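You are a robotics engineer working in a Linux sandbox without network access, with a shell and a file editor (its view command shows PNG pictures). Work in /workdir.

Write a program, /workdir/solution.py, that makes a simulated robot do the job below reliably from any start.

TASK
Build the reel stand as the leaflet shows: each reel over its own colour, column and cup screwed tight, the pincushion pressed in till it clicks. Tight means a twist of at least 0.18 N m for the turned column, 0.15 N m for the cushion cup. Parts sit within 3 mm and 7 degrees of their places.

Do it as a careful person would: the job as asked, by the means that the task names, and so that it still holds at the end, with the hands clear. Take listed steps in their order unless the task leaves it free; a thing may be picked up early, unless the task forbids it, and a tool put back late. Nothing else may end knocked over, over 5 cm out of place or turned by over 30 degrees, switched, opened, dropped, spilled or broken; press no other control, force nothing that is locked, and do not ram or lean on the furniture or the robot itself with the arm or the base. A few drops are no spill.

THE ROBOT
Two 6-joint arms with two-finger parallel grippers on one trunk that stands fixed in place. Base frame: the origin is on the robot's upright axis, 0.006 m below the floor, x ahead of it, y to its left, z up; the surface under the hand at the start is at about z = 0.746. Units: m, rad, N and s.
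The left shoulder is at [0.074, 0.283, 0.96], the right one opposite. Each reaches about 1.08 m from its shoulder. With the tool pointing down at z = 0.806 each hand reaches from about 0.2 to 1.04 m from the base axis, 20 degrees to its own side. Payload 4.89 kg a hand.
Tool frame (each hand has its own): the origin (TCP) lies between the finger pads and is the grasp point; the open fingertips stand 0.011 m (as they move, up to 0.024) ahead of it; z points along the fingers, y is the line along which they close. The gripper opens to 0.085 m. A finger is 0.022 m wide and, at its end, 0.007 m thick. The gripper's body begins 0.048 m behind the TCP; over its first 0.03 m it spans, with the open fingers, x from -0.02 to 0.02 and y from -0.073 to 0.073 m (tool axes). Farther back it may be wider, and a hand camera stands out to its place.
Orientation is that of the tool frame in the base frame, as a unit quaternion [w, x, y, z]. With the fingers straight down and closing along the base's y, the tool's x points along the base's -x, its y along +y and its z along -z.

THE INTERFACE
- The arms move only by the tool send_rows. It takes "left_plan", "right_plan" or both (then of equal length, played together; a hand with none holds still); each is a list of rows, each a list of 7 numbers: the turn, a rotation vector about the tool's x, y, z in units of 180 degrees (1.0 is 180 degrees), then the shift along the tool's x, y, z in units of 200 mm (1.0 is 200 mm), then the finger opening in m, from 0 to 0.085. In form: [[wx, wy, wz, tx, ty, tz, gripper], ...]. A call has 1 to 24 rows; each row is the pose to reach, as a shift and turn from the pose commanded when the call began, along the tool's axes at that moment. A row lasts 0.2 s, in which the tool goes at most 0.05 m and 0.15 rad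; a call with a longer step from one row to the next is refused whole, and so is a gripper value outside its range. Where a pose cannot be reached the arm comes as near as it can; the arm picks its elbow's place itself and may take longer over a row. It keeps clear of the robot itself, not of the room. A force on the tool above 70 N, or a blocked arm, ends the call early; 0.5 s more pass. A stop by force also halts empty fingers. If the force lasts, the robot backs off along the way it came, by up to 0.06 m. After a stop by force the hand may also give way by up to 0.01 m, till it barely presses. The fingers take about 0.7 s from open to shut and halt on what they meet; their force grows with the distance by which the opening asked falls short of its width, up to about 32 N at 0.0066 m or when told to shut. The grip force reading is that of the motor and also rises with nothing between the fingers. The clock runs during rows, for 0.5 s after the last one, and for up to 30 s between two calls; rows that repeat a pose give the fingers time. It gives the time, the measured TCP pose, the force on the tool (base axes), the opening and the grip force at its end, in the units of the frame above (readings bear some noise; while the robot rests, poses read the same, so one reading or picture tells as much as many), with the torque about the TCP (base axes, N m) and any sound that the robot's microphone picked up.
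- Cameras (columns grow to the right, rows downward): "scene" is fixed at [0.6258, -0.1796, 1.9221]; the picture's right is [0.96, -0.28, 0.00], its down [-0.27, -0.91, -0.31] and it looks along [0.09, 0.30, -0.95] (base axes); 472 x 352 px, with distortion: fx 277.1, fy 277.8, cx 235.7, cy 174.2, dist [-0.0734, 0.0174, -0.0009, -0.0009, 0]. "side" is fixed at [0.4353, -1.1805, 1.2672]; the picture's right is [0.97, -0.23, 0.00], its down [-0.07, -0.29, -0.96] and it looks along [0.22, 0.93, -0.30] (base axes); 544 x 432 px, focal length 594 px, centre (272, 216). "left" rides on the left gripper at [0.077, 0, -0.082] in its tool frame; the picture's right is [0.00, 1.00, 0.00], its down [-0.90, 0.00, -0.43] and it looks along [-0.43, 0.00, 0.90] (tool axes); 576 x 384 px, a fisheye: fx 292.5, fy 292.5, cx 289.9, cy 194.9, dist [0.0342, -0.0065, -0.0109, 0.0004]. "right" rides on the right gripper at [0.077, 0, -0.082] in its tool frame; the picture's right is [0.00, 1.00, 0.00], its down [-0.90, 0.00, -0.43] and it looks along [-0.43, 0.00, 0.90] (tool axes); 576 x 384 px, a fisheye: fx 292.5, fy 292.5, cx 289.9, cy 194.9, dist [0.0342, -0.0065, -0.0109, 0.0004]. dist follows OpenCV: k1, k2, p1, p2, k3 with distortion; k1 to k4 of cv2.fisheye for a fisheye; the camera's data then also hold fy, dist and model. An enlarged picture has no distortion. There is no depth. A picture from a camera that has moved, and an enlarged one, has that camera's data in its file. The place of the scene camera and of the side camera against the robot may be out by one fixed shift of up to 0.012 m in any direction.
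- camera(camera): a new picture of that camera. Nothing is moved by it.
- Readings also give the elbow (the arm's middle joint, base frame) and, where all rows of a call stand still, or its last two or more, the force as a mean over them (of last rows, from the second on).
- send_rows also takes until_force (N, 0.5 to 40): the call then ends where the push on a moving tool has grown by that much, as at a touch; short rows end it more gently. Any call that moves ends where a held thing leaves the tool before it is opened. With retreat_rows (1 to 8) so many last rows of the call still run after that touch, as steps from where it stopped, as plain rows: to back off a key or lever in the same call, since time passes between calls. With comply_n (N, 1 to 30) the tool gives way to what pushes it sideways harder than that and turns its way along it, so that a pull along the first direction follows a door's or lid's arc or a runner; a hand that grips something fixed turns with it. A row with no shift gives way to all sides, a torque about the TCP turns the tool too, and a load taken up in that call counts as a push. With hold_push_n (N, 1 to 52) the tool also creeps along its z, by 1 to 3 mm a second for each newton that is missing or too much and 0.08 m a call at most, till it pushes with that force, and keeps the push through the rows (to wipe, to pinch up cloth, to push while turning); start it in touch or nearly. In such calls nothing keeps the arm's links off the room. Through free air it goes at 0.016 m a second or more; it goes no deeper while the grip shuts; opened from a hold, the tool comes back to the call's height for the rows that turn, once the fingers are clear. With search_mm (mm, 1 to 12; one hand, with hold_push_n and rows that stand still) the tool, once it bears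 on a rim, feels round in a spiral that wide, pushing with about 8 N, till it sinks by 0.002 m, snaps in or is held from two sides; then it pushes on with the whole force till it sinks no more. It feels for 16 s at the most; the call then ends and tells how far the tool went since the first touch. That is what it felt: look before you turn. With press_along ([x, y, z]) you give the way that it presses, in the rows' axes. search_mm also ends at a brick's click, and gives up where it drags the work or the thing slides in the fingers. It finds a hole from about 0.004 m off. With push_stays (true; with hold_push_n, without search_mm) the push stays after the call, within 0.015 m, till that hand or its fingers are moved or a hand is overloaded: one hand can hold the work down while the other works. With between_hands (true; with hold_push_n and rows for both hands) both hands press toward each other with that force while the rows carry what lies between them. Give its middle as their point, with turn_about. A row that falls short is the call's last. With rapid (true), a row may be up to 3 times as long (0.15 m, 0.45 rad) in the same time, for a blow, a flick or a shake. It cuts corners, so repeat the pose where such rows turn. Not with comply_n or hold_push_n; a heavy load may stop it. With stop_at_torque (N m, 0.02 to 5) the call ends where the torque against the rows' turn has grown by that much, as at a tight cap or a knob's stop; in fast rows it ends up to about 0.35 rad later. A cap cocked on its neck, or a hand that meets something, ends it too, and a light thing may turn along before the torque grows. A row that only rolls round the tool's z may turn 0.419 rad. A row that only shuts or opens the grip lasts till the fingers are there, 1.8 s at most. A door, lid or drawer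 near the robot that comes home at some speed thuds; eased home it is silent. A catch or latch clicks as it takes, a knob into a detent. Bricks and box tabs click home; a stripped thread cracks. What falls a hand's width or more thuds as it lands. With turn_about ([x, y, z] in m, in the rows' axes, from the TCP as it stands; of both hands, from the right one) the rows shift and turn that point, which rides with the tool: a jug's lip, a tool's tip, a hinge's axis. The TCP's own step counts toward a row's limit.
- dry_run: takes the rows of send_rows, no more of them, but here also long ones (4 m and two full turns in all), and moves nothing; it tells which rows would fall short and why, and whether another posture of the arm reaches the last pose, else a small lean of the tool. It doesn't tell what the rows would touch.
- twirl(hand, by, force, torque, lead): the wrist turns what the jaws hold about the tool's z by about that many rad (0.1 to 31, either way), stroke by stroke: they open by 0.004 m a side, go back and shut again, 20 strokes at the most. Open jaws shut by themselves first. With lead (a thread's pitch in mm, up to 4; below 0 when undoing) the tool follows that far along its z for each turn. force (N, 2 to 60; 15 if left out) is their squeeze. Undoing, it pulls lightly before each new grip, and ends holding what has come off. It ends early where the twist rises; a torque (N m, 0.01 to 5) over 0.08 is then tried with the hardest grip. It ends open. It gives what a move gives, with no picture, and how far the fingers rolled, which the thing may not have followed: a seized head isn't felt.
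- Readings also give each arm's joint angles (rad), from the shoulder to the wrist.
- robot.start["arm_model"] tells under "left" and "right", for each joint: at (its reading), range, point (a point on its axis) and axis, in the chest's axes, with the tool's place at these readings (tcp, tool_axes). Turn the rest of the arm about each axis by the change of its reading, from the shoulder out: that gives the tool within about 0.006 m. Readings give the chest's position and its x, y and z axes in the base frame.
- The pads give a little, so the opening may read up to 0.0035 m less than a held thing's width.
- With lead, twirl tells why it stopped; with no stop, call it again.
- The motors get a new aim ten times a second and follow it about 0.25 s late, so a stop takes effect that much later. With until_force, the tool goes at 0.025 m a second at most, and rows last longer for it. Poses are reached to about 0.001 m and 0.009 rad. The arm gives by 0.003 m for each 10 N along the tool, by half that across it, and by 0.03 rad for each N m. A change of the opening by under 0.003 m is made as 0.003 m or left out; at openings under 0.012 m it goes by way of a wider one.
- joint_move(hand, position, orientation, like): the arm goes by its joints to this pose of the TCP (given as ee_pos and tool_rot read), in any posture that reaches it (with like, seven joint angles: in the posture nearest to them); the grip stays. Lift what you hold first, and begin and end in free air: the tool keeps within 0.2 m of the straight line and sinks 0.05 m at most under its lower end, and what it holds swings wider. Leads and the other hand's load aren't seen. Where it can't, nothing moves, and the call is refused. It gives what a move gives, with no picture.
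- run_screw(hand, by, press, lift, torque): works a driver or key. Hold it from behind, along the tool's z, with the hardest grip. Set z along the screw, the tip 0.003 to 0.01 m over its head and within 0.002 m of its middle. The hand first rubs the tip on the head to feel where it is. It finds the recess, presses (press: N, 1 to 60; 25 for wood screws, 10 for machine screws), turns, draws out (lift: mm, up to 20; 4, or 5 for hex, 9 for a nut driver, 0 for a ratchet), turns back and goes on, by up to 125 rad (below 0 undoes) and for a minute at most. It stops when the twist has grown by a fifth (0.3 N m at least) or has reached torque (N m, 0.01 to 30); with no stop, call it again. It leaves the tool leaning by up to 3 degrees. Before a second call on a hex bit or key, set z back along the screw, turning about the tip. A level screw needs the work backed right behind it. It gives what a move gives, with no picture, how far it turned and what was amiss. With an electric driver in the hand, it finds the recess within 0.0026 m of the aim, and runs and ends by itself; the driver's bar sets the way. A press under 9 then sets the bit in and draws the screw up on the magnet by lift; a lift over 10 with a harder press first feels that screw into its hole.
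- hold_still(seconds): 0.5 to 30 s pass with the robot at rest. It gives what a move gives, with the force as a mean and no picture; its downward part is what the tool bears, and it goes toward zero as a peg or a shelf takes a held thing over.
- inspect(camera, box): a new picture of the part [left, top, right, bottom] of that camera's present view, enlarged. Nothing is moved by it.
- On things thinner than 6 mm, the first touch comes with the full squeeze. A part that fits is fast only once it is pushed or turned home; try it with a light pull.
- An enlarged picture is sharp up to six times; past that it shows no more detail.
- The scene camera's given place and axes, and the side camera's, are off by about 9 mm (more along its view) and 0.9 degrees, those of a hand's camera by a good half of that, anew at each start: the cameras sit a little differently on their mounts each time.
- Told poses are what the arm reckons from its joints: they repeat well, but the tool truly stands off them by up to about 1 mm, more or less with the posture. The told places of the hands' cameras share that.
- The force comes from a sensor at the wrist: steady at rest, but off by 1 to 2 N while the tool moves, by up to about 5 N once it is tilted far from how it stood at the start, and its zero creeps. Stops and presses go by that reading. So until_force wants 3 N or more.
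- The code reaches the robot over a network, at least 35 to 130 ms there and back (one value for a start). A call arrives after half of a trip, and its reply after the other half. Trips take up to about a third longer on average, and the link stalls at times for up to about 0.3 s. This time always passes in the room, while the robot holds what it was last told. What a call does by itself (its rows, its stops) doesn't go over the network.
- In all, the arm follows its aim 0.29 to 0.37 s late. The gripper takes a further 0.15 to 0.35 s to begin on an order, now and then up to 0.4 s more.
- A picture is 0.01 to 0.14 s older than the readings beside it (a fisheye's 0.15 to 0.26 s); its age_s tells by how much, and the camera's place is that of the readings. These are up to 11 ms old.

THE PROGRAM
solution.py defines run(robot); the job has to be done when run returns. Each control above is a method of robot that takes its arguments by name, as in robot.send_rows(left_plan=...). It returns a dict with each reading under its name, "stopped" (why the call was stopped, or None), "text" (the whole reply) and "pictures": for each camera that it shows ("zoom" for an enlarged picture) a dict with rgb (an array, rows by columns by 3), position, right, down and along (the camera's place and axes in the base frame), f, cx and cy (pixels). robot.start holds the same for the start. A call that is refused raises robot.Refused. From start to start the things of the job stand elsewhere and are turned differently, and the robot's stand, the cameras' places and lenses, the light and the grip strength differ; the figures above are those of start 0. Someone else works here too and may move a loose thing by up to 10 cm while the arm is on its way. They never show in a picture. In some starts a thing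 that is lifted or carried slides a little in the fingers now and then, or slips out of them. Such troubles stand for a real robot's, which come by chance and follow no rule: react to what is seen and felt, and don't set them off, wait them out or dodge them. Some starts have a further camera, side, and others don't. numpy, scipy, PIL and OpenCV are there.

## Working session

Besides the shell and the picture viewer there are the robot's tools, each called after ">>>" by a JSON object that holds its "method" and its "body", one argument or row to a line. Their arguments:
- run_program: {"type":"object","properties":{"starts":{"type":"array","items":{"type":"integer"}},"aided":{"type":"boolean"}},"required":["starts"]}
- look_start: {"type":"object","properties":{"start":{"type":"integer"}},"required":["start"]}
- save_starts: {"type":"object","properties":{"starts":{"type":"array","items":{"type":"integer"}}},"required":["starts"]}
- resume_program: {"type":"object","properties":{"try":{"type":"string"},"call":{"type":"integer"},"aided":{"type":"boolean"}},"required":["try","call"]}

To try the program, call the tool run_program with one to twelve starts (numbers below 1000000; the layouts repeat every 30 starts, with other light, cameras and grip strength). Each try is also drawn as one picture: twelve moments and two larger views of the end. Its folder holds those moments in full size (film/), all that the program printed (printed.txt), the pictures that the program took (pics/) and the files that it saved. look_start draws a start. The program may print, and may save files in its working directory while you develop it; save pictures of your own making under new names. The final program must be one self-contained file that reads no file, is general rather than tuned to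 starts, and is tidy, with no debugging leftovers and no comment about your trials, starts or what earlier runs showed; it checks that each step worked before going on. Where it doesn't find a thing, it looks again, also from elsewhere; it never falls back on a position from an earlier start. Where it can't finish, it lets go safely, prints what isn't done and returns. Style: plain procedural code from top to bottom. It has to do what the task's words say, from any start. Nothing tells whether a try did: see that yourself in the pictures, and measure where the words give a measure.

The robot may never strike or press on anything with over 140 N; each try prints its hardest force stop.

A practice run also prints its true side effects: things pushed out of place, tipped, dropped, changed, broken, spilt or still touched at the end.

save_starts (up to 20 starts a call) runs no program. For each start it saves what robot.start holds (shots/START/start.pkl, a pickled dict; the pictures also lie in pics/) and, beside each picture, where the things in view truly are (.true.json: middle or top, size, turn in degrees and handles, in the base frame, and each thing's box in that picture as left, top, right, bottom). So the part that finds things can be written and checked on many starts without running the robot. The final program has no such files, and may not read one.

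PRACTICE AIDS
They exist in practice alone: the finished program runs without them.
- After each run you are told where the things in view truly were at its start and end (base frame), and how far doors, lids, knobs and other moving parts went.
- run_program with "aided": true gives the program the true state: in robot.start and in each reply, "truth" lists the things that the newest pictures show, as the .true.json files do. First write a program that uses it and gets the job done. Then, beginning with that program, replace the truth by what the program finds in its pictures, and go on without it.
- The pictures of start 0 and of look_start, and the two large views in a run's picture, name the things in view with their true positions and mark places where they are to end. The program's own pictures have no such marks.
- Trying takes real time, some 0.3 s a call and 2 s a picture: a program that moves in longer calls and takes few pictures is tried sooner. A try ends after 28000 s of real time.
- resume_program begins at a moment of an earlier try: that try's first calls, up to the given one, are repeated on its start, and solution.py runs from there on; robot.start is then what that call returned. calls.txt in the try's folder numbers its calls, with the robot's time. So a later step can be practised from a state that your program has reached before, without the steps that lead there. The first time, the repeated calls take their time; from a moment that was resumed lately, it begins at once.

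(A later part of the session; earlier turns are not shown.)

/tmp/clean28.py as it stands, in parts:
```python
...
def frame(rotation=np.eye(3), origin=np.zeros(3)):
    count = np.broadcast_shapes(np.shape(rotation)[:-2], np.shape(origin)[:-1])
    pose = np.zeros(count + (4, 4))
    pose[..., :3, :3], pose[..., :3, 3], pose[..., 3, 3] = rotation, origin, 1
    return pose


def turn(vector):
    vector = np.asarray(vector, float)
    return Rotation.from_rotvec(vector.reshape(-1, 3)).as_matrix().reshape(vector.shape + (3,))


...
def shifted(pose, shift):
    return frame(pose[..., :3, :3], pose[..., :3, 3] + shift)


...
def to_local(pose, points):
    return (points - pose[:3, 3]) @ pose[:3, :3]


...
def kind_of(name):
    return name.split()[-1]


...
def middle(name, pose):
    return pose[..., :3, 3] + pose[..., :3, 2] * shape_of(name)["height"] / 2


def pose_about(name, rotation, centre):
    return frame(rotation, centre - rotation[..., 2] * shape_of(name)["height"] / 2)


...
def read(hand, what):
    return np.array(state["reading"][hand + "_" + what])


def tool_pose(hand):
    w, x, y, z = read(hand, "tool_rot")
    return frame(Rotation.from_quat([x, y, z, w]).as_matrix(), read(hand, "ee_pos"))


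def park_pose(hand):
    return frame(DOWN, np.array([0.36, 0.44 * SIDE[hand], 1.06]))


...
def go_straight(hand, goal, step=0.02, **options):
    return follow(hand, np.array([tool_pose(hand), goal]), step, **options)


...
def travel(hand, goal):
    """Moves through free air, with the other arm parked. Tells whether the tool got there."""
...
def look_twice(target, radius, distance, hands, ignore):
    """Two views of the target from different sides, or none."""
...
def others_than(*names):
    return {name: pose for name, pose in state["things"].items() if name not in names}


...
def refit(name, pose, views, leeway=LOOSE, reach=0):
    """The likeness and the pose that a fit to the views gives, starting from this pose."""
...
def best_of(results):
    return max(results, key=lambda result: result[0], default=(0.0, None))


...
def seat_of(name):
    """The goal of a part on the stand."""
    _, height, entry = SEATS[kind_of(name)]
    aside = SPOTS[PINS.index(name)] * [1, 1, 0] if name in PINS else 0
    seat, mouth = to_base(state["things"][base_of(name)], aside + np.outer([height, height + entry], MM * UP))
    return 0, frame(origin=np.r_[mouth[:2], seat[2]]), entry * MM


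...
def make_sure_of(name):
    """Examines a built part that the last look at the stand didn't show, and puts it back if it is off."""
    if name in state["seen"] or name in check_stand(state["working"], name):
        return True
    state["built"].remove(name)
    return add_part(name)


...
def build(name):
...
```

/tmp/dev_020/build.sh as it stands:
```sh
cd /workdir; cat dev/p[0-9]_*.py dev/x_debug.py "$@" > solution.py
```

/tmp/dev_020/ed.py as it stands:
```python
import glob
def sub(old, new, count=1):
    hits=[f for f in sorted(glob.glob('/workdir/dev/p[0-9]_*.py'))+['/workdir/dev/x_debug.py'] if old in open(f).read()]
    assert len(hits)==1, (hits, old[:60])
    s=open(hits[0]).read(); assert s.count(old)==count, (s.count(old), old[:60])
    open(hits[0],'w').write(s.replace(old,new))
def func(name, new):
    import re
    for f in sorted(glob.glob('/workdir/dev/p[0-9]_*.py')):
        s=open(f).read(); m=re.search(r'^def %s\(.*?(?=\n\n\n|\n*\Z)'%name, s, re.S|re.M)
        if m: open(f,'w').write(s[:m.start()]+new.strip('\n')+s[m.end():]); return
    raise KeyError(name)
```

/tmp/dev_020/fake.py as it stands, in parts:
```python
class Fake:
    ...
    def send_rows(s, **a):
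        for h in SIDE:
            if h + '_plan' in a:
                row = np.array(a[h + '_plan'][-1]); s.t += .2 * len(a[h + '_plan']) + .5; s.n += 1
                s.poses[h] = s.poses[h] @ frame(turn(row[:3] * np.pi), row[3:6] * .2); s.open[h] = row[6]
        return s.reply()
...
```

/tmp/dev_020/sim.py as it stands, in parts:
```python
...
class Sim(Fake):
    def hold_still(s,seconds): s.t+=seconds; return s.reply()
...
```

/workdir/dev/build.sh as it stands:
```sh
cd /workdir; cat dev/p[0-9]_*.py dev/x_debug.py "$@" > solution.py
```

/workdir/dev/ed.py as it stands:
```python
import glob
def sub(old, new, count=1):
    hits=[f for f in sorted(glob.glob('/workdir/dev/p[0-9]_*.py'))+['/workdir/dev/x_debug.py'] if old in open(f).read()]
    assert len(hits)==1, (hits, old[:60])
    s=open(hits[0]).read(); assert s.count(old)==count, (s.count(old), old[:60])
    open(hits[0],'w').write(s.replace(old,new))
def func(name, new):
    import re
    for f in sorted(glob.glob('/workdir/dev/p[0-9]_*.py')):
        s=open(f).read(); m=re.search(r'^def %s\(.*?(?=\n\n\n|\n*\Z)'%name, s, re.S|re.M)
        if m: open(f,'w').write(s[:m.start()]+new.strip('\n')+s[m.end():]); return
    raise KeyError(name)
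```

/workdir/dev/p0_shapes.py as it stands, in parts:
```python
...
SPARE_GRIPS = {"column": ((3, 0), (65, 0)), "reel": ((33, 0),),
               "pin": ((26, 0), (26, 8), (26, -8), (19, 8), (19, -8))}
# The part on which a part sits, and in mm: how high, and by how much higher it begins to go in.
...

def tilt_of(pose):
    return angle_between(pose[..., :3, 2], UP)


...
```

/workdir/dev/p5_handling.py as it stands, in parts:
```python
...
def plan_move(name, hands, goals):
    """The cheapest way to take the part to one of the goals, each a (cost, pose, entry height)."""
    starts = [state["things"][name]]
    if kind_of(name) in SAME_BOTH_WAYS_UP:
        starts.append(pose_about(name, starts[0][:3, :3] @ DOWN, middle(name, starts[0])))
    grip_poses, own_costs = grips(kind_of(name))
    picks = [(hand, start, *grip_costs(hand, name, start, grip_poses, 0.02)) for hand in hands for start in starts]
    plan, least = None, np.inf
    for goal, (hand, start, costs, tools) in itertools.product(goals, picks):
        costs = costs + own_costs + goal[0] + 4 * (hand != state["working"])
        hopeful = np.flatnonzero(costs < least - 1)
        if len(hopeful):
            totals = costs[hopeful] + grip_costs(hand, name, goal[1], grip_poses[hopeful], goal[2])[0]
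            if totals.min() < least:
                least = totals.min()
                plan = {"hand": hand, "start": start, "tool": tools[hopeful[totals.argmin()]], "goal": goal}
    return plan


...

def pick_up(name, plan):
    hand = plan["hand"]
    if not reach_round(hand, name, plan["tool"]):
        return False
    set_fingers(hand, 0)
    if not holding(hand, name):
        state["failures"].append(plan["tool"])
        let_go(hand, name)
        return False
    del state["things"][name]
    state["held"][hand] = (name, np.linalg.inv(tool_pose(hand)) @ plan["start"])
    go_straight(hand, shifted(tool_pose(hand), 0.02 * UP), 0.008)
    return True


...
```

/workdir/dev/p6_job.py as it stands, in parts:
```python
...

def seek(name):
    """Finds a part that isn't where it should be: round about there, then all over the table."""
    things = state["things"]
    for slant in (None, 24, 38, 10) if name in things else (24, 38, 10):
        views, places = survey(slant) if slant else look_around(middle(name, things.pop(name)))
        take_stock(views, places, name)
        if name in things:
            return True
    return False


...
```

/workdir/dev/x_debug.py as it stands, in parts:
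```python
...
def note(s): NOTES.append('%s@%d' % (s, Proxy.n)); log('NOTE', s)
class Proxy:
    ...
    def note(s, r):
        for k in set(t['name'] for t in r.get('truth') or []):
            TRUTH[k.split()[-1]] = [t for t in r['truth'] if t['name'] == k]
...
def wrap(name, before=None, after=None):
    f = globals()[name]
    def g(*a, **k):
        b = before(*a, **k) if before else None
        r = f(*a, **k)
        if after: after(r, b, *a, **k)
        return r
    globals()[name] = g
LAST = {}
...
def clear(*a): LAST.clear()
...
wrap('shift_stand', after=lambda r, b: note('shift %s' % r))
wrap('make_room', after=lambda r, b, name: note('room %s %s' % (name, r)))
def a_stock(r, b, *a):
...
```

>>> {"method": "resume_program", "body": {
  "try": "028_start250",
  "call": 410,
  "aided": true
}}

```text
start 250: the program crashed; ended at 990 s after 7 calls; force stops 0; side effects: none; picture: runs/030_start250/film.png
truly, at the start (base frame, m): iron foot middle [0.755, 0.086, 0.777], turned 151.0 degrees; brass washer middle [0.678, -0.044, 0.745], turned -40.0 degrees; reel tier middle [0.872, 0.345, 0.755], turned -102.0 degrees; button dish middle [0.74, 0.356, 0.747], turned -125.0 degrees; reel pin middle [0.78, -0.11, 0.77], turned -102.0 degrees; cotton reel middle [0.682, -0.283, 0.758], turned 2.0 degrees; reel pin middle [0.829, -0.121, 0.77], turned -102.0 degrees; cotton reel middle [0.548, -0.243, 0.748], turned 101.0 degrees; reel pin middle [0.769, -0.159, 0.77], turned -102.0 degrees; cotton reel middle [0.708, -0.355, 0.758], turned -158.0 degrees; reel pin middle [0.818, -0.17, 0.77], turned -102.0 degrees; cotton reel middle [0.628, -0.29, 0.758], turned -145.0 degrees; turned column middle [0.814, 0.194, 0.755], turned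 -171.0 degrees; cushion cup middle [0.761, 0.501, 0.749], turned 127.0 degrees; velvet pincushion middle [0.768, -0.221, 0.759], turned 151.0 degrees; grey work board middle [0.768, 0.051, 0.742], turned -102.0 degrees
truly, at the end (base frame, m): iron foot middle [0.712, 0.078, 0.777], turned 151.0 degrees; reel tier middle [0.712, 0.078, 0.786], turned -120.0 degrees; button dish middle [0.712, 0.078, 0.872], turned -155.0 degrees; cotton reel middle [0.699, 0.128, 0.804], turned 107.0 degrees; reel pin middle [0.662, 0.065, 0.802], turned -87.0 degrees; cotton reel middle [0.661, 0.064, 0.804], turned 145.0 degrees; reel pin middle [0.699, 0.128, 0.802], turned -47.0 degrees; cotton reel middle [0.725, 0.027, 0.804], turned -68.0 degrees; reel pin middle [0.726, 0.028, 0.802], turned -27.0 degrees; cotton reel middle [0.879, 0.098, 0.756], turned 162.0 degrees; turned column middle [0.712, 0.078, 0.84], turned 56.0 degrees; cushion cup middle [0.712, 0.078, 0.892], turned 82.0 degrees; velvet pincushion middle [0.768, -0.221, 0.759], turned 151.0 degrees; grey work board middle [0.768, 0.051, 0.742], turned -102.0 degrees; green shorts middle [1.054, 0.113, 0.763], its own corners (two of the hem, then the upper outer ends) [[1.094, 0.064, 0.732], [1.097, 0.175, 0.732], [1.123, 0.187, 0.757], [1.135, 0.052, 0.736]], the middle of its top edge [1.081, 0.195, 0.776], 20% lying open; yellow long-sleeved top middle [0.987, -0.176, 0.76], its own corners (two of the hem, then the upper outer ends) [[0.937, -0.248, 0.733], [0.924, -0.101, 0.735], [1.001, -0.081, 0.741], [1.008, -0.177, 0.735]], the middle of its top edge [1.031, -0.158, 0.755], 17% lying open
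['clock: 982.2', 'left_ee_pos: [0.712, 0.0777, 0.9183]', 'left_wrist_force: [0.1, 0.4, 0.8]']
[([0.762, 0.091, 0.804], 0)]
['clock: 984.3', 'left_ee_pos: [0.712, 0.0777, 0.9183]', 'left_wrist_force: [-0.5, 0.0, 0.0]']
[([0.879, 0.098, 0.756], 90)]
['clock: 986.5', 'left_ee_pos: [0.7111, 0.0776, 0.968]', 'left_wrist_force: [0.0, -0.7, -0.4]']
[([0.879, 0.098, 0.756], 90)]
['clock: 990.1', 'left_ee_pos: [0.711, 0.0776, 0.9678]', 'left_wrist_force: [0.4, -0.9, -0.6]']
[([0.879, 0.098, 0.756], 90)]
Traceback (most recent call last):
  File "solution.py", line 10, in run
    raise RuntimeError("diagnostic only")
RuntimeError: diagnostic only
```

```bash
cd /workdir && cat > solution.py <<'EOF'
def run(robot):
    def show(r):
        a = [l for l in r["text"].split("\n") if "heard" in l or l.startswith(("clock", "left_wrist", "left_open"))]
        r = robot.camera(camera="scene")
        print(a, [(t["centre"], t.get("tilt"), t.get("yaw")) for t in r["truth"] if t["name"] in ("cotton reel", "reel pin") and t["centre"][0] > 0.74])
    show(robot.start)
    for k in range(5): show(robot.hold_still(seconds=0.5))
    show(robot.send_rows(left_plan=[[0, 0, 0, 0, 0, 0, 0.0538]]))
    for k in range(3): show(robot.hold_still(seconds=0.5))
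    raise RuntimeError("diagnostic only")
EOF
```

```text
(no output)
```

>>> {"method": "resume_program", "body": {
  "try": "028_start250",
  "call": 410,
  "aided": true
}}

```text
start 250: the program crashed; ended at 993 s after 19 calls; force stops 0; side effects: none; picture: runs/031_start250/film.png
truly, at the start (base frame, m): iron foot middle [0.755, 0.086, 0.777], turned 151.0 degrees; brass washer middle [0.678, -0.044, 0.745], turned -40.0 degrees; reel tier middle [0.872, 0.345, 0.755], turned -102.0 degrees; button dish middle [0.74, 0.356, 0.747], turned -125.0 degrees; reel pin middle [0.78, -0.11, 0.77], turned -102.0 degrees; cotton reel middle [0.682, -0.283, 0.758], turned 2.0 degrees; reel pin middle [0.829, -0.121, 0.77], turned -102.0 degrees; cotton reel middle [0.548, -0.243, 0.748], turned 101.0 degrees; reel pin middle [0.769, -0.159, 0.77], turned -102.0 degrees; cotton reel middle [0.708, -0.355, 0.758], turned -158.0 degrees; reel pin middle [0.818, -0.17, 0.77], turned -102.0 degrees; cotton reel middle [0.628, -0.29, 0.758], turned -145.0 degrees; turned column middle [0.814, 0.194, 0.755], turned -171.0 degrees; cushion cup middle [0.761, 0.501, 0.749], turned 127.0 degrees; velvet pincushion middle [0.768, -0.221, 0.759], turned 151.0 degrees; grey work board middle [0.768, 0.051, 0.742], turned -102.0 degrees
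truly, at the end (base frame, m): iron foot middle [0.712, 0.078, 0.777], turned 151.0 degrees; reel tier middle [0.712, 0.078, 0.786], turned -120.0 degrees; button dish middle [0.712, 0.078, 0.872], turned -155.0 degrees; cotton reel middle [0.699, 0.128, 0.804], turned 107.0 degrees; reel pin middle [0.662, 0.065, 0.802], turned -87.0 degrees; cotton reel middle [0.661, 0.064, 0.804], turned 145.0 degrees; reel pin middle [0.699, 0.128, 0.802], turned -47.0 degrees; cotton reel middle [0.725, 0.027, 0.804], turned -68.0 degrees; reel pin middle [0.726, 0.028, 0.802], turned -27.0 degrees; cotton reel middle [0.846, 0.106, 0.756], turned -9.0 degrees; turned column middle [0.712, 0.078, 0.84], turned 56.0 degrees; cushion cup middle [0.712, 0.078, 0.892], turned 82.0 degrees; velvet pincushion middle [0.768, -0.221, 0.759], turned 151.0 degrees; grey work board middle [0.768, 0.051, 0.742], turned -102.0 degrees; green shorts middle [1.054, 0.113, 0.763], its own corners (two of the hem, then the upper outer ends) [[1.094, 0.064, 0.732], [1.097, 0.175, 0.732], [1.123, 0.187, 0.757], [1.135, 0.052, 0.736]], the middle of its top edge [1.081, 0.195, 0.776], 20% lying open; yellow long-sleeved top middle [0.987, -0.176, 0.76], its own corners (two of the hem, then the upper outer ends) [[0.937, -0.248, 0.733], [0.924, -0.101, 0.735], [1.001, -0.081, 0.741], [1.008, -0.177, 0.735]], the middle of its top edge [1.031, -0.158, 0.755], 17% lying open
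['clock: 982.2', 'left_wrist_force: [0.1, 0.4, 0.8]', 'left_opening: 0.042'] [([0.762, 0.091, 0.804], 0, -116.0)]
['clock: 983.3', 'left_wrist_force: [-0.1, -0.3, 0.4]', 'left_opening: 0.042'] [([0.846, 0.106, 0.756], 90, -9.0)]
['clock: 984.4', 'left_wrist_force: [-0.1, 0.2, 0.3]', 'left_opening: 0.042'] [([0.846, 0.106, 0.756], 90, -9.0)]
['clock: 985.5', 'left_wrist_force: [0.0, 0.0, 0.1]', 'left_opening: 0.042'] [([0.846, 0.106, 0.756], 90, -9.0)]
['clock: 986.7', 'left_wrist_force: [-0.1, -0.1, 0.3]', 'left_opening: 0.042'] [([0.846, 0.106, 0.756], 90, -9.0)]
['clock: 987.8', 'left_wrist_force: [-0.3, 0.0, -0.1]', 'left_opening: 0.042'] [([0.846, 0.106, 0.756], 90, -9.0)]
['clock: 989.2', 'left_wrist_force: [-0.6, -0.1, -0.5]', 'left_opening: 0.0536'] [([0.846, 0.106, 0.756], 90, -9.0)]
['clock: 990.4', 'left_wrist_force: [-0.6, 0.4, -0.5]', 'left_opening: 0.0536'] [([0.846, 0.106, 0.756], 90, -9.0)]
['clock: 991.5', 'left_wrist_force: [-0.5, 0.3, -0.2]', 'left_opening: 0.0536'] [([0.846, 0.106, 0.756], 90, -9.0)]
['clock: 992.6', 'left_wrist_force: [-0.1, 0.5, -0.3]', 'left_opening: 0.0536'] [([0.846, 0.106, 0.756], 90, -9.0)]
Traceback (most recent call last):
  File "solution.py", line 10, in run
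    raise RuntimeError("diagnostic only")
RuntimeError: diagnostic only
```

```bash
cd /workdir && cat > solution.py <<'EOF'
def run(robot):
    for k in range(14):
        r = robot.camera(camera="left" if k % 2 else "scene")
        print([(t["name"][-4:], t["centre"], t.get("tilt"), t.get("yaw")) for t in r["truth"] if t["name"] in ("cotton reel", "reel pin") and t["centre"][0] > 0.74 or t["name"] in ("cushion cup","reel tier")])
    raise RuntimeError("diagnostic only")
EOF
```

```text
(no output)
```

>>> {"method": "resume_program", "body": {
  "try": "028_start250",
  "call": 410,
  "aided": true
}}

```text
start 250: the program crashed; ended at 983 s after 14 calls; force stops 0; side effects: reels cup is still touched; picture: runs/032_start250/film.png
truly, at the start (base frame, m): iron foot middle [0.755, 0.086, 0.777], turned 151.0 degrees; brass washer middle [0.678, -0.044, 0.745], turned -40.0 degrees; reel tier middle [0.872, 0.345, 0.755], turned -102.0 degrees; button dish middle [0.74, 0.356, 0.747], turned -125.0 degrees; reel pin middle [0.78, -0.11, 0.77], turned -102.0 degrees; cotton reel middle [0.682, -0.283, 0.758], turned 2.0 degrees; reel pin middle [0.829, -0.121, 0.77], turned -102.0 degrees; cotton reel middle [0.548, -0.243, 0.748], turned 101.0 degrees; reel pin middle [0.769, -0.159, 0.77], turned -102.0 degrees; cotton reel middle [0.708, -0.355, 0.758], turned -158.0 degrees; reel pin middle [0.818, -0.17, 0.77], turned -102.0 degrees; cotton reel middle [0.628, -0.29, 0.758], turned -145.0 degrees; turned column middle [0.814, 0.194, 0.755], turned -171.0 degrees; cushion cup middle [0.761, 0.501, 0.749], turned 127.0 degrees; velvet pincushion middle [0.768, -0.221, 0.759], turned 151.0 degrees; grey work board middle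 [0.768, 0.051, 0.742], turned -102.0 degrees
truly, at the end (base frame, m): iron foot middle [0.712, 0.078, 0.777], turned 151.0 degrees; reel tier middle [0.712, 0.078, 0.786], turned -120.0 degrees; button dish middle [0.712, 0.078, 0.872], turned -155.0 degrees; reel pin middle [0.85, 0.125, 0.755], turned -11.0 degrees; cotton reel middle [0.699, 0.128, 0.804], turned 107.0 degrees; reel pin middle [0.662, 0.065, 0.802], turned -87.0 degrees; cotton reel middle [0.661, 0.064, 0.804], turned 145.0 degrees; reel pin middle [0.699, 0.128, 0.802], turned -47.0 degrees; cotton reel middle [0.725, 0.027, 0.804], turned -68.0 degrees; cotton reel middle [0.846, 0.106, 0.756], turned -9.0 degrees; turned column middle [0.712, 0.078, 0.84], turned 56.0 degrees; cushion cup middle [0.712, 0.078, 0.892], turned 82.0 degrees; velvet pincushion middle [0.768, -0.221, 0.759], turned 151.0 degrees; grey work board middle [0.768, 0.051, 0.742], turned -102.0 degrees; green shorts middle [1.054, 0.113, 0.763], its own corners (two of the hem, then the upper outer ends) [[1.094, 0.064, 0.732], [1.097, 0.175, 0.732], [1.123, 0.187, 0.757], [1.135, 0.052, 0.736]], the middle of its top edge [1.081, 0.195, 0.776], 20% lying open; yellow long-sleeved top middle [0.987, -0.176, 0.76], its own corners (two of the hem, then the upper outer ends) [[0.937, -0.248, 0.733], [0.924, -0.101, 0.735], [1.001, -0.081, 0.741], [1.008, -0.177, 0.735]], the middle of its top edge [1.031, -0.158, 0.755], 17% lying open
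[('tier', [0.712, 0.078, 0.786], 0, -120.0), ('reel', [0.762, 0.091, 0.804], 0, -116.0), (' cup', [0.712, 0.078, 0.892], 0, 82.0)]
[('tier', [0.712, 0.078, 0.786], 0, -120.0), ('reel', [0.762, 0.091, 0.804], 0, -116.0), (' cup', [0.712, 0.078, 0.892], 0, 82.0)]
[('tier', [0.712, 0.078, 0.786], 0, -120.0), ('reel', [0.762, 0.091, 0.804], 0, -116.0), (' cup', [0.712, 0.078, 0.892], 0, 82.0)]
[('tier', [0.712, 0.078, 0.786], 0, -120.0), ('reel', [0.767, 0.097, 0.844], 13, 28.0), (' cup', [0.712, 0.078, 0.892], 0, 82.0)]
[('tier', [0.712, 0.078, 0.786], 0, -120.0), ('reel', [0.773, 0.101, 0.838], 29, 141.0), (' cup', [0.712, 0.078, 0.892], 0, 82.0)]
[('tier', [0.712, 0.078, 0.786], 0, -120.0), ('reel', [0.779, 0.102, 0.806], 63, -72.0), (' cup', [0.712, 0.078, 0.892], 0, 82.0)]
[('tier', [0.712, 0.078, 0.786], 0, -120.0), ('reel', [0.799, 0.103, 0.791], 116, -131.0), (' cup', [0.712, 0.078, 0.892], 0, 82.0)]
[('tier', [0.712, 0.078, 0.786], 0, -120.0), ('reel', [0.817, 0.114, 0.759], 101, -30.0), (' cup', [0.712, 0.078, 0.892], 0, 82.0)]
[('tier', [0.712, 0.078, 0.786], 0, -120.0), ('reel', [0.828, 0.112, 0.756], 90, -20.0), (' cup', [0.712, 0.078, 0.892], 0, 82.0)]
[('tier', [0.712, 0.078, 0.786], 0, -120.0), (' pin', [0.841, 0.131, 0.754], 73, -9.0), ('reel', [0.835, 0.112, 0.759], 77, -17.0), (' cup', [0.712, 0.078, 0.892], 0, 82.0)]
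[('tier', [0.712, 0.078, 0.786], 0, -120.0), (' pin', [0.845, 0.131, 0.753], 71, -9.0), ('reel', [0.841, 0.111, 0.76], 75, -17.0), (' cup', [0.712, 0.078, 0.892], 0, 82.0)]
[('tier', [0.712, 0.078, 0.786], 0, -120.0), (' pin', [0.848, 0.129, 0.754], 78, -8.0), ('reel', [0.845, 0.108, 0.758], 81, -15.0), (' cup', [0.712, 0.078, 0.892], 0, 82.0)]
[('tier', [0.712, 0.078, 0.786], 0, -120.0), (' pin', [0.85, 0.125, 0.755], 86, -12.0), ('reel', [0.847, 0.106, 0.756], 90, -9.0), (' cup', [0.712, 0.078, 0.892], 0, 82.0)]
[('tier', [0.712, 0.078, 0.786], 0, -120.0), (' pin', [0.848, 0.125, 0.755], 86, -11.0), ('reel', [0.845, 0.106, 0.756], 90, -9.0), (' cup', [0.712, 0.078, 0.892], 0, 82.0)]
Traceback (most recent call last):
  File "solution.py", line 5, in run
    raise RuntimeError("diagnostic only")
RuntimeError: diagnostic only
```

```bash
cd /workdir && cat > solution.py <<'EOF'
def run(robot):
    def show(r):
        a = [l for l in r["text"].split("\n") if "heard" in l or l.startswith(("clock", "left_wrist", "left_ee"))]
        r = robot.camera(camera="left")
        print(a, [(t["name"][-4:],t["centre"], t.get("tilt"), t.get("yaw")) for t in r["truth"] if t["name"] in ("cotton reel", "reel pin") and t["centre"][0] > 0.74])
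    show(robot.start)
    for k in range(2): show(robot.hold_still(seconds=5))
    show(robot.send_rows(left_plan=[[0, 0, 0, 0, 0, 0.0125 * k, 0] for k in range(1, 11)], until_force=6))
    for k in range(2): show(robot.hold_still(seconds=2))
    show(robot.send_rows(left_plan=[[0, 0, 0, 0, 0, 0.0125 * k, 0] for k in range(1, 4)], until_force=6))
    show(robot.hold_still(seconds=2))
    raise RuntimeError("diagnostic only")
EOF
```

```text
(no output)
```

>>> {"method": "resume_program", "body": {
  "try": "028_start250",
  "call": 409,
  "aided": true
}}

```text
start 250: the program crashed; ended at 1002 s after 15 calls; force stops 0; side effects: reels cup is still touched; picture: runs/033_start250/film.png
truly, at the start (base frame, m): iron foot middle [0.755, 0.086, 0.777], turned 151.0 degrees; brass washer middle [0.678, -0.044, 0.745], turned -40.0 degrees; reel tier middle [0.872, 0.345, 0.755], turned -102.0 degrees; button dish middle [0.74, 0.356, 0.747], turned -125.0 degrees; reel pin middle [0.78, -0.11, 0.77], turned -102.0 degrees; cotton reel middle [0.682, -0.283, 0.758], turned 2.0 degrees; reel pin middle [0.829, -0.121, 0.77], turned -102.0 degrees; cotton reel middle [0.548, -0.243, 0.748], turned 101.0 degrees; reel pin middle [0.769, -0.159, 0.77], turned -102.0 degrees; cotton reel middle [0.708, -0.355, 0.758], turned -158.0 degrees; reel pin middle [0.818, -0.17, 0.77], turned -102.0 degrees; cotton reel middle [0.628, -0.29, 0.758], turned -145.0 degrees; turned column middle [0.814, 0.194, 0.755], turned -171.0 degrees; cushion cup middle [0.761, 0.501, 0.749], turned 127.0 degrees; velvet pincushion middle [0.768, -0.221, 0.759], turned 151.0 degrees; grey work board middle [0.768, 0.051, 0.742], turned -102.0 degrees
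truly, at the end (base frame, m): iron foot middle [0.712, 0.078, 0.777], turned 151.0 degrees; brass washer middle [0.712, 0.078, 0.767], turned -26.0 degrees; reel tier middle [0.712, 0.078, 0.786], turned -120.0 degrees; button dish middle [0.712, 0.078, 0.872], turned -155.0 degrees; reel pin middle [0.762, 0.092, 0.802], turned -41.0 degrees; cotton reel middle [0.699, 0.128, 0.804], turned 107.0 degrees; reel pin middle [0.662, 0.065, 0.802], turned -87.0 degrees; cotton reel middle [0.661, 0.064, 0.804], turned 145.0 degrees; reel pin middle [0.699, 0.128, 0.802], turned -47.0 degrees; cotton reel middle [0.725, 0.027, 0.804], turned -68.0 degrees; reel pin middle [0.726, 0.028, 0.802], turned -27.0 degrees; cotton reel middle [0.762, 0.091, 0.804], turned -116.0 degrees; turned column middle [0.712, 0.078, 0.84], turned 56.0 degrees; cushion cup middle [0.712, 0.078, 0.892], turned 82.0 degrees; velvet pincushion middle [0.768, -0.221, 0.759], turned 151.0 degrees; grey work board middle [0.768, 0.051, 0.742], turned -102.0 degrees
['clock: 979.8', 'left_ee_pos: [0.7123, 0.0775, 0.9309]', 'left_wrist_force: [-0.1, -0.3, -0.6]'] [(' pin', [0.762, 0.092, 0.802], 0, -41.0), ('reel', [0.762, 0.092, 0.804], 0, -116.0)]
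['clock: 985.5', 'left_ee_pos: [0.7123, 0.0775, 0.9309]', 'left_wrist_force: [-0.5, 0.0, -0.5]'] [(' pin', [0.762, 0.092, 0.802], 0, -41.0), ('reel', [0.762, 0.092, 0.804], 0, -116.0)]
['clock: 991.1', 'left_ee_pos: [0.7123, 0.0775, 0.9309]', 'left_wrist_force: [-0.5, -0.5, -0.1]'] [(' pin', [0.762, 0.092, 0.802], 0, -41.0), ('reel', [0.762, 0.092, 0.804], 0, -116.0)]
['clock: 993.1', 'left_ee_pos: [0.712, 0.0775, 0.9182]', 'left_wrist_force: [-0.8, -0.5, 0.5]'] [(' pin', [0.762, 0.092, 0.802], 0, -41.0), ('reel', [0.761, 0.091, 0.804], 0, -116.0)]
['clock: 995.8', 'left_ee_pos: [0.712, 0.0775, 0.9182]', 'left_wrist_force: [-0.6, -0.1, -0.2]'] [(' pin', [0.762, 0.092, 0.802], 0, -41.0), ('reel', [0.761, 0.091, 0.804], 0, -116.0)]
['clock: 998.4', 'left_ee_pos: [0.712, 0.0775, 0.9182]', 'left_wrist_force: [-0.8, 0.0, 0.0]'] [(' pin', [0.762, 0.092, 0.802], 0, -41.0), ('reel', [0.761, 0.091, 0.804], 0, -116.0)]
['clock: 999.7', 'left_ee_pos: [0.7121, 0.0775, 0.9182]', 'left_wrist_force: [-0.6, -0.4, 0.8]'] [(' pin', [0.762, 0.092, 0.802], 0, -41.0), ('reel', [0.762, 0.091, 0.804], 0, -116.0)]
['clock: 1002.4', 'left_ee_pos: [0.712, 0.0775, 0.9182]', 'left_wrist_force: [-0.5, 0.1, -0.1]'] [(' pin', [0.762, 0.092, 0.802], 0, -41.0), ('reel', [0.762, 0.091, 0.804], 0, -116.0)]
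Traceback (most recent call last):
  File "solution.py", line 12, in run
    raise RuntimeError("diagnostic only")
RuntimeError: diagnostic only
```

```bash
cd /workdir && mkdir -p /tmp/v28 && cp dev/p*_*.py /tmp/v28/ && cat > /tmp/e3.py <<'EOF'
exec(open('/workdir/dev/ed.py').read())
sub('''"pin": ((26, 0), (26, 8), (26, -8), (19, 8), (19, -8))}''','''"pin": ((26, 0), (26, 8), (26, -8), (19, 8), (19, -8), (5, 8), (5, -8))}''')
sub('''def tilt_of(pose):''','''def equal_poses(name, pose):
    """The pose, and the same upside down if that makes no difference to the part."""
    return [pose] + [pose_about(name, pose[:3, :3] @ DOWN, middle(name, pose))] * (kind_of(name) in SAME_BOTH_WAYS_UP)


def tilt_of(pose):''')
sub('''    starts = [state["things"][name]]
    if kind_of(name) in SAME_BOTH_WAYS_UP:
        starts.append(pose_about(name, starts[0][:3, :3] @ DOWN, middle(name, starts[0])))
''','''    starts = equal_poses(name, state["things"][name])
''')
sub('''def pick_up(name, plan):''','''def loose_reels():
    return {name: pose for name, pose in others_than(*state["built"]).items() if name in REELS}


def sticks_in_reel(pin_pose):
    offsets = [to_local(pin_pose, middle(*reel)) for reel in loose_reels().items()]
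    return any(np.hypot(x, y) < 5 * MM and 0 < z < 0.072 for x, y, z in offsets)


def pick_up(name, plan):''')
sub('''    go_straight(hand, shifted(tool_pose(hand), 0.02 * UP), 0.008)
''','''    if name in PINS and sticks_in_reel(plan["start"]):
        go_straight(hand, shifted(tool_pose(hand), -0.05 * plan["start"][:3, 2]), 0.005, until_force=7)
    go_straight(hand, shifted(tool_pose(hand), 0.02 * UP), 0.008)
''')
sub('''def seek(name):''','''def find_in_reels(pin):
    """Looks for a pin in the bores of the loose reels, as the two may come off the tier together."""
    for name, pose in loose_reels().items():
        views = look_twice(middle(name, pose), 0.07, 0.22, SIDE, [name])
        score, found = best_of(refit(pin, shifted(end, -out * MM * end[:3, 2]), views)
                               for end in equal_poses(name, pose) for out in range(12, 50, 4))
        if score > FOUND:
            state["things"][pin] = found
            return True
    return False


def seek(name):''')
sub('''        if name in things:
            return True
    return False
''','''        if name in things:
            return True
    return name in PINS and find_in_reels(name)
''')
sub("wrap('make_room',","wrap('find_in_reels', clear, lambda r, b, n: note('inreel %s %.2f' % (r, max(LAST.get(n, [0])))))\nwrap('make_room',")
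EOF
python3 /tmp/e3.py && cat > /tmp/x_stop.py <<'EOF'
def add_part(name): raise RuntimeError('stop after bearings')
EOF
bash dev/build.sh /tmp/x_stop.py; sed -n 420,460p runs/028_start250/calls.txt | tr '\n' ';'
```

```text
420 1069.8 s twirl;421 1093.2 s twirl;422 1106.8 s twirl;423 1108.9 s send_rows;424 1111.0 s send_rows;425 1112.9 s send_rows;426 1113.0 s inspect;427 1115.7 s send_rows;428 1115.9 s inspect;429 1125.6 s send_rows;430 1129.5 s send_rows;431 1129.6 s inspect;432 1132.7 s send_rows;433 1132.8 s inspect;434 1140.1 s send_rows;435 1140.2 s inspect;436 1142.7 s send_rows;437 1142.8 s inspect;438 1147.3 s send_rows;439 1149.6 s send_rows;440 1149.7 s inspect;441 1153.0 s send_rows;442 1155.3 s send_rows;443 1157.2 s send_rows;444 1158.3 s hold_still;445 1158.3 s inspect;446 1161.8 s send_rows;447 1162.9 s hold_still;448 1162.9 s inspect;449 1164.6 s send_rows;450 1167.0 s send_rows;451 1169.3 s send_rows;452 1171.5 s send_rows;453 1173.4 s send_rows;454 1173.4 s inspect;455 1177.6 s send_rows;456 1177.6 s inspect;457 1184.8 s send_rows;458 1188.8 s send_rows;459 1191.1 s send_rows;460 1194.2 s send_rows;
```

>>> {"method": "run_program", "body": {
  "starts": [250],
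  "aided": true
}}

```text
start 250: the program ran to its end; ended at 132 s after 52 calls; force stops 0; side effects: none; picture: runs/034_start250/film.png
truly, at the start (base frame, m): iron foot middle [0.755, 0.086, 0.777], turned 151.0 degrees; brass washer middle [0.678, -0.044, 0.745], turned -40.0 degrees; reel tier middle [0.872, 0.345, 0.755], turned -102.0 degrees; button dish middle [0.74, 0.356, 0.747], turned -125.0 degrees; reel pin middle [0.78, -0.11, 0.77], turned -102.0 degrees; cotton reel middle [0.682, -0.283, 0.758], turned 2.0 degrees; reel pin middle [0.829, -0.121, 0.77], turned -102.0 degrees; cotton reel middle [0.548, -0.243, 0.748], turned 101.0 degrees; reel pin middle [0.769, -0.159, 0.77], turned -102.0 degrees; cotton reel middle [0.708, -0.355, 0.758], turned -158.0 degrees; reel pin middle [0.818, -0.17, 0.77], turned -102.0 degrees; cotton reel middle [0.628, -0.29, 0.758], turned -145.0 degrees; turned column middle [0.814, 0.194, 0.755], turned -171.0 degrees; cushion cup middle [0.761, 0.501, 0.749], turned 127.0 degrees; velvet pincushion middle [0.768, -0.221, 0.759], turned 151.0 degrees; grey work board middle [0.768, 0.051, 0.742], turned -102.0 degrees
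truly, at the end (base frame, m): iron foot middle [0.755, 0.086, 0.777], turned 151.0 degrees; brass washer middle [0.678, -0.044, 0.745], turned -40.0 degrees; reel tier middle [0.872, 0.345, 0.755], turned -102.0 degrees; button dish middle [0.74, 0.356, 0.747], turned -125.0 degrees; reel pin middle [0.78, -0.11, 0.77], turned -102.0 degrees; cotton reel middle [0.682, -0.283, 0.758], turned 2.0 degrees; reel pin middle [0.829, -0.121, 0.77], turned -102.0 degrees; cotton reel middle [0.548, -0.243, 0.748], turned 101.0 degrees; reel pin middle [0.769, -0.159, 0.77], turned -102.0 degrees; cotton reel middle [0.708, -0.355, 0.758], turned -158.0 degrees; reel pin middle [0.818, -0.17, 0.77], turned -102.0 degrees; cotton reel middle [0.628, -0.29, 0.758], turned -145.0 degrees; turned column middle [0.814, 0.194, 0.755], turned -171.0 degrees; cushion cup middle [0.761, 0.501, 0.749], turned 127.0 degrees; velvet pincushion middle [0.768, -0.221, 0.759], turned 151.0 degrees; grey work board middle [0.768, 0.051, 0.742], turned -102.0 degrees
1735, in run
    try: _run(Proxy(robot))
         ~~~~^^^^^^^^^^^^^^
  File "solution.py", line 1635, in run
    done = list(itertools.takewhile(build, PARTS)) if get_bearings() else []
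           ~~~~^^^^^^^^^^^^^^^^^^^^^^^^^^^^^^^^^^^
  File "solution.py", line 1682, in g
    r = f(*a, **k)
  File "solution.py", line 1622, in build
    if not add_part(name):
           ~~~~~~~~^^^^^^
  File "solution.py", line 1739, in add_part
    def add_part(name): raise RuntimeError('stop after bearings')
                        ^^^^^^^^^^^^^^^^^^^^^^^^^^^^^^^^^^^^^^^^^
RuntimeError: stop after bearings
```

```bash
cd /workdir && ls runs/034_start250 && cat > /tmp/mk.py <<'EOF'
import pickle,glob
s=pickle.load(open(glob.glob('/workdir/runs/034_start250/state*.pkl')[0],'rb'))
for h in s['lens']: s['lens'][h]=dict(s['lens'][h],rgb=s['lens'][h]['rgb']*0,blurred={})
import zlib,base64
print('S=pickle.loads(__import__("zlib").decompress(__import__("base64").b64decode(%r)))'%base64.b64encode(zlib.compress(pickle.dumps(s))))
print('''
def _run(robot):
    state.clear(); state.update(S, robot=robot, reading=robot.start, working='left')
    state['opening'] = {h: float(read(h, 'opening')) for h in SIDE}
    T = state['things']; T['foot'] = frame(origin=[.712, .078, T['foot'][2, 3]]); state['built'] = list(PARTS[:-1])
    state['spot_votes'][range(4), [0, 3, 2, 1]] = 20
    for n in PARTS[1:-1]:
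        T[n] = seat_of(n)[1] @ frame(turn(np.radians(15) * UP))
    ok = build('pincushion')
    print(ok, [make_sure_of(n) for n in REELS])
    travel(state["working"], park_pose(state["working"]))
''')
EOF
python3 /tmp/mk.py > /tmp/x_res.py; bash dev/build.sh /tmp/x_res.py
```

```text
calls.txt
film
film.png
keep.pkl
log.txt
pics
printed.txt
solution.py
state52.pkl
```

>>> {"method": "resume_program", "body": {
  "try": "028_start250",
  "call": 428,
  "aided": true
}}

```text
start 250: the program ran to its end; ended at 2101 s after 438 calls; force stops 0; side effects: none; picture: runs/035_start250/film.png
truly, at the start (base frame, m): iron foot middle [0.755, 0.086, 0.777], turned 151.0 degrees; brass washer middle [0.678, -0.044, 0.745], turned -40.0 degrees; reel tier middle [0.872, 0.345, 0.755], turned -102.0 degrees; button dish middle [0.74, 0.356, 0.747], turned -125.0 degrees; reel pin middle [0.78, -0.11, 0.77], turned -102.0 degrees; cotton reel middle [0.682, -0.283, 0.758], turned 2.0 degrees; reel pin middle [0.829, -0.121, 0.77], turned -102.0 degrees; cotton reel middle [0.548, -0.243, 0.748], turned 101.0 degrees; reel pin middle [0.769, -0.159, 0.77], turned -102.0 degrees; cotton reel middle [0.708, -0.355, 0.758], turned -158.0 degrees; reel pin middle [0.818, -0.17, 0.77], turned -102.0 degrees; cotton reel middle [0.628, -0.29, 0.758], turned -145.0 degrees; turned column middle [0.814, 0.194, 0.755], turned -171.0 degrees; cushion cup middle [0.761, 0.501, 0.749], turned 127.0 degrees; velvet pincushion middle [0.768, -0.221, 0.759], turned 151.0 degrees; grey work board middle [0.768, 0.051, 0.742], turned -102.0 degrees
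truly, at the end (base frame, m): iron foot middle [0.712, 0.078, 0.777], turned 151.0 degrees; reel tier middle [0.713, 0.078, 0.786], turned -120.0 degrees; button dish middle [0.712, 0.078, 0.872], turned -160.0 degrees; reel pin middle [0.763, 0.092, 0.802], turned 160.0 degrees; cotton reel middle [0.7, 0.128, 0.804], turned 107.0 degrees; reel pin middle [0.662, 0.065, 0.802], turned -87.0 degrees; cotton reel middle [0.662, 0.064, 0.804], turned 145.0 degrees; reel pin middle [0.699, 0.128, 0.802], turned -47.0 degrees; cotton reel middle [0.726, 0.028, 0.804], turned -68.0 degrees; reel pin middle [0.726, 0.028, 0.802], turned -27.0 degrees; cotton reel middle [0.763, 0.093, 0.804], turned -115.0 degrees; turned column middle [0.712, 0.078, 0.84], turned 52.0 degrees; cushion cup middle [0.712, 0.078, 0.889], turned 68.0 degrees; velvet pincushion middle [0.712, 0.078, 0.916], turned 178.0 degrees
True [True, True, True, True]
STOP:the held thing left the tool@34; notonstand pincushion@43; unseen blue reel@52; seek blue reel True@60; notonstand pincushion@68; unseen first pin@72; unseen first pin@80; unseen first pin@84; unseen first pin@90; unseen first pin@95; unseen first pin@119; unseen first pin@124; unseen first pin
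```

```bash
cd /workdir && grep -v -E "NOTE unseen|  send_" runs/035_start250/log.txt | cut -c1-190 | tail -n +8
```

```text
[22 1162]   lower True [0.3 0.6 0.3]
[28 1172] stand right 59: 00 63 04 73 54 66 69 79 pincushion off [0.1 0.3 0.5] at [712.  79. 916.] err [-0.2  0.5 -1.5] tilt 0.5/0 moved [-0.2  0.3 -0.1]
[34 1192] NOTE STOP:the held thing left the tool
[39 1201] stand right 58: 00 62 03 74 55 68 72 76 pincushion off [ 0.4  0.  -0.3] at [712.  78. 915.] err [ 0.2  0.3 -1.4] tilt 0.8/0 moved [ 0.1  0.1 -0.1]
[43 1210] stand right 54: 00 63 03 76 68 67 74 00 pincushion off [ 0.4  0.  -0.3] at [712.  79. 914.] err [-0.2  0.6 -2.1] tilt 0.8/0 moved [-0.3  0.1 -0.7]
[43 1210] NOTE notonstand pincushion
[48 1226] stand left 64: 00 68 29 75 43 71 72 68 pincushion off [ 0.   0.1 -0.4] at [712.  78. 915.] err [-0.1  0.3 -0.7] tilt 0.7/0 moved [ 0.1 -0.2  1.4]
[52 1235] examine blue reel left 0.10 at [762.  92. 803.] err [ 62.2 -36.   -1. ] tilt 0.4/0
[60 1252] examine blue reel left 0.63 at [853.  89. 755.] err [-0.8 -0.2 -0.8] tilt 89.9/90
[60 1252] stock missing [] new blue[8 5]T90
[60 1252] NOTE seek blue reel True
[64 1259] examine blue reel left 0.68 at [853.  88. 755.] err [-0.8 -0.7 -1.1] tilt 89.8/90
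[68 1266] stand left 60: 00 62 06 62 53 70 71 00 pincushion off [ 0.   0.1 -0.4] at [712.  78. 916.] err [-0.1  0.3 -0.4] tilt 0.7/0 moved [-0.3 -0.1  0.3]
[68 1266] NOTE notonstand pincushion
[72 1275] examine first pin left 0.11 at [762.  91. 803.] err [36.2 63.4  0.5] tilt 0.4/0
[80 1295] examine first pin left 0.23 at [812. -89. 761.] err [  85.5 -117.3  -40.9] tilt 93.1/0
[84 1306] examine first pin left 0.28 at [654. 150. 742.] err [-44.6  22.3 -59.5] tilt 90.5/0
[90 1325] examine first pin right 0.20 at [955. -94. 734.] err [ 229.  -121.6  -68.2] tilt 96.0/0
[95 1342] examine first pin left 0.25 at [661. 203. 743.] err [-38.4  75.3 -58.9] tilt 94.1/0
[95 1342] stock missing ['first pin'] new 
[119 1385] examine first pin left 0.22 at [713. 468. 749.] err [ 13.7 339.9 -52.6] tilt 94.2/0
[124 1402] examine first pin right 0.19 at [ 935. -129.  763.] err [ 209.5 -157.3  -39.4] tilt 98.9/0
[129 1414] examine first pin right 0.15 at [1005. -102.  732.] err [ 279.1 -130.1  -69.7] tilt 92.0/0
[133 1423] examine first pin right 0.16 at [1063. -168.  735.] err [ 337.3 -195.7  -66.5] tilt 90.2/0
[133 1423] stock missing ['first pin'] new 
[157 1463] examine first pin right 0.22 at [ 755. -145.  749.] err [  29.4 -172.9  -52.6] tilt 91.1/0
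[161 1472] examine first pin right 0.20 at [ 958. -113.  752.] err [ 231.7 -140.7  -50.4] tilt 94.0/0
[165 1483] examine first pin right 0.15 at [ 993. -111.  736.] err [ 267.  -139.1  -65.8] tilt 90.1/0
[169 1494] examine first pin right 0.22 at [ 548. -302.  745.] err [-178.4 -330.2  -56.8] tilt 95.8/0
[169 1494] stock missing ['first pin'] new 
[196 1550] examine first pin right 0.10 at [1056. -170.  735.] err [ 330.2 -198.1  -67.1] tilt 101.4/0
[200 1559] examine first pin right 0.20 at [ 957. -119.  750.] err [ 231.  -147.3  -52.1] tilt 94.4/0
[205 1576] examine first pin left 0.21 at [959. 439. 758.] err [260.3 311.  -44.4] tilt 4.6/0
[210 1594] examine first pin right 0.20 at [1017. -248.  740.] err [ 290.9 -276.1  -62.2] tilt 95.1/0
[210 1594] stock missing ['first pin'] new 
[215 1607] NOTE inreel True 0.58
[215 1607] NOTE seek first pin True
[219 1616] stand right 56: 00 65 62 56 66 61 00 pincushion off [ 0.   0.1 -0.4] at [712.  78. 915.] err [-0.2  0.3 -0.6] tilt 0.9/0 moved [ 0.2 -0.6 -0.2]
[219 1616] NOTE notonstand pincushion
[223 1626] examine first pin right 0.60 at [864. 107. 754.] err [ 0.2 -0.1 -0.7] tilt 87.0/86
[223 1626] move first pin right pitch 60 lean 28 pad [ 38.3 -19.5] to [ 668.8 -106.2  748.5] T95 entry 0
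[227 1638]   reach True ['0.63'] [ 0.4 -0.1 -0. ]
[232 1646]   hold True 0.27 0.39 0 o 0.006 moved [ 0.3 -0.1  0.2] 3.1 at [880. 133. 772.] err [ 1.1  1.7 -1. ] tilt 84.4/84
[235 1651]   hold True 0.16 0.32 0 o 0.006 moved [0. 0. 0.] 0.0 at [ 641. -106.  763.] err [ 0.6 -0.7 -0.5] tilt 94.8/95
[237 1656]   lower True [ 0.8 -0.3 -1.4]
[244 1672] stand left 59: 00 67 55 53 67 60 00 pincushion off [ 0.   0.1 -0.4] at [712.  79. 915.] err [-0.1  0.7 -0.7] tilt 0.9/0 moved [-0.2  0.4 -0.1]
[244 1672] NOTE notonstand pincushion
[248 1683] examine first pin left 0.22 at [ 643. -106.  745.] err [ 2.8  0.6 -6.2] tilt 94.8/76
[256 1700] examine first pin left 0.21 at [ 754. -144.  752.] err [  27.6 -172.2  -50.3] tilt 90.4/0
[260 1710] examine first pin left 0.20 at [ 466. -121.  735.] err [-196.1 -186.   -67.3] tilt 94.8/0
[264 1719] examine first pin left 0.26 at [ 760. -118.  750.] err [  34.5 -145.7  -51.6] tilt 86.7/0
[268 1729] examine first pin left 0.19 at [501. -67. 731.] err [-161.3 -132.5  -70.6] tilt 90.8/0
[268 1729] stock missing ['first pin'] new 
[292 1772] examine first pin left 0.19 at [ 924. -126.  733.] err [ 198.3 -153.8  -69.4] tilt 92.1/0
[296 1781] examine first pin left 0.25 at [790. -95. 750.] err [  63.8 -122.9  -51.6] tilt 91.8/0
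[300 1790] examine first pin left 0.20 at [ 760. -118.  750.] err [  34.1 -145.6  -52. ] tilt 89.7/0
[304 1802] examine first pin left 0.23 at [ 964. -120.  749.] err [ 237.8 -147.6  -52.9] tilt 97.5/0
[304 1802] stock missing ['first pin'] new blue[-12 -19]T84
[328 1845] examine first pin left 0.22 at [ 755. -145.  750.] err [  28.6 -172.6  -51.6] tilt 89.5/0
[332 1855] examine first pin left 0.20 at [ 924. -126.  733.] err [ 198.4 -154.3  -69.2] tilt 88.0/0
[336 1866] examine first pin left 0.21 at [747. 493. 745.] err [ 48.2 364.8 -56.9] tilt 96.5/0
[341 1879] examine first pin right 0.18 at [ 418. -461.  736.] err [-307.8 -489.1  -65.5] tilt 95.4/0
[341 1879] stock missing ['first pin'] new 
[368 1933] examine first pin right 0.07 at [1058. -183.  738.] err [ 332.  -210.7  -64.2] tilt 89.6/0
[373 1951] examine first pin left 0.21 at [955. 442. 741.] err [256.1 314.2 -60.7] tilt 92.0/0
[378 1969] examine first pin right 0.17 at [1022. -250.  738.] err [ 295.7 -278.3  -64.4] tilt 94.5/0
[382 1978] examine first pin right 0.27 at [ 779. -111.  771.] err [  53.5 -138.7  -31.3] tilt 1.8/0
[382 1978] stock missing ['first pin'] new 
[386 1987] NOTE inreel True 0.67
[386 1987] NOTE seek first pin True
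[390 1997] stand right 59: 00 67 62 57 65 64 00 pincushion off [ 0.   0.1 -0.4] at [712.  79. 915.] err [-0.2  0.7 -0.8] tilt 0.9/0 moved [ 0.  -0.2 -0.1]
[390 1997] NOTE notonstand pincushion
[394 2006] examine first pin right 0.58 at [ 639. -106.  751.] err [-0.7  0.6  0.3] tilt 76.2/76
[394 2006] move first pin right pitch 50 lean 26 pad [ 18.7 -11. ] to [762.3  91.3 775.1] T0 entry 0.01
[397 2014]   reach True ['0.69'] [-0.4  0.3 -0.1]
[402 2021]   hold True 0.39 0.49 0 o 0.006 moved [ 0.4 -0.1 -0.3] 3.9 at [ 646. -107.  769.] err [-0.6 -0.6 -0.6] tilt 80.1/80
[405 2027]   hold True 0.55 0.55 0 o 0.006 moved [ 0.8  0.3 -0.6] 0.3 at [763.  91. 828.] err [-0.9  1.3 -0.6] tilt 0.4/0
[411 2039]   lower True [-0.5  1.9  1.1]
[417 2048] stand right 60: 00 62 79 71 75 76 00 56 first pin off [-0.3  0.2  0.2] at [762.  92. 801.] err [-0.7  0.  -0.8] tilt 0.2/0 moved [ 0.4  0.5 -1.1]
[417 2048] move blue reel left pitch 40 lean 44 pad [ 0. -3.] to [762.4  92.  786.2] T0 entry 0.042
[422 2067]   reach True ['0.33'] [ 0.7 -0.3 -0.1]
[426 2072]   hold True 0.83 0.83 0 o 0.0292 moved [ 1.6 -0.1  0.7] 4.7 at [ 608. -106.  775.] err [ 0.4 -0.3 -0.8] tilt 88.4/90
[429 2077]   hold True 0.90 0.90 0 o 0.0296 moved [ 0.   0.3 -0.1] 2.0 at [763.  92. 859.] err [-1.2 -0.4 -1. ] tilt 2.2/4
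[431 2084]   lower True [-0.1 -0.3  0.2]
[437 2094] stand left 56: 00 62 58 54 70 72 00 67 blue reel off [ 0.5  0.9 -0.6] at [763.  92. 804.] err [-0.  -0.9 -0.2] tilt 0.1/0 moved [-0.3 -0.5  1.3]
```

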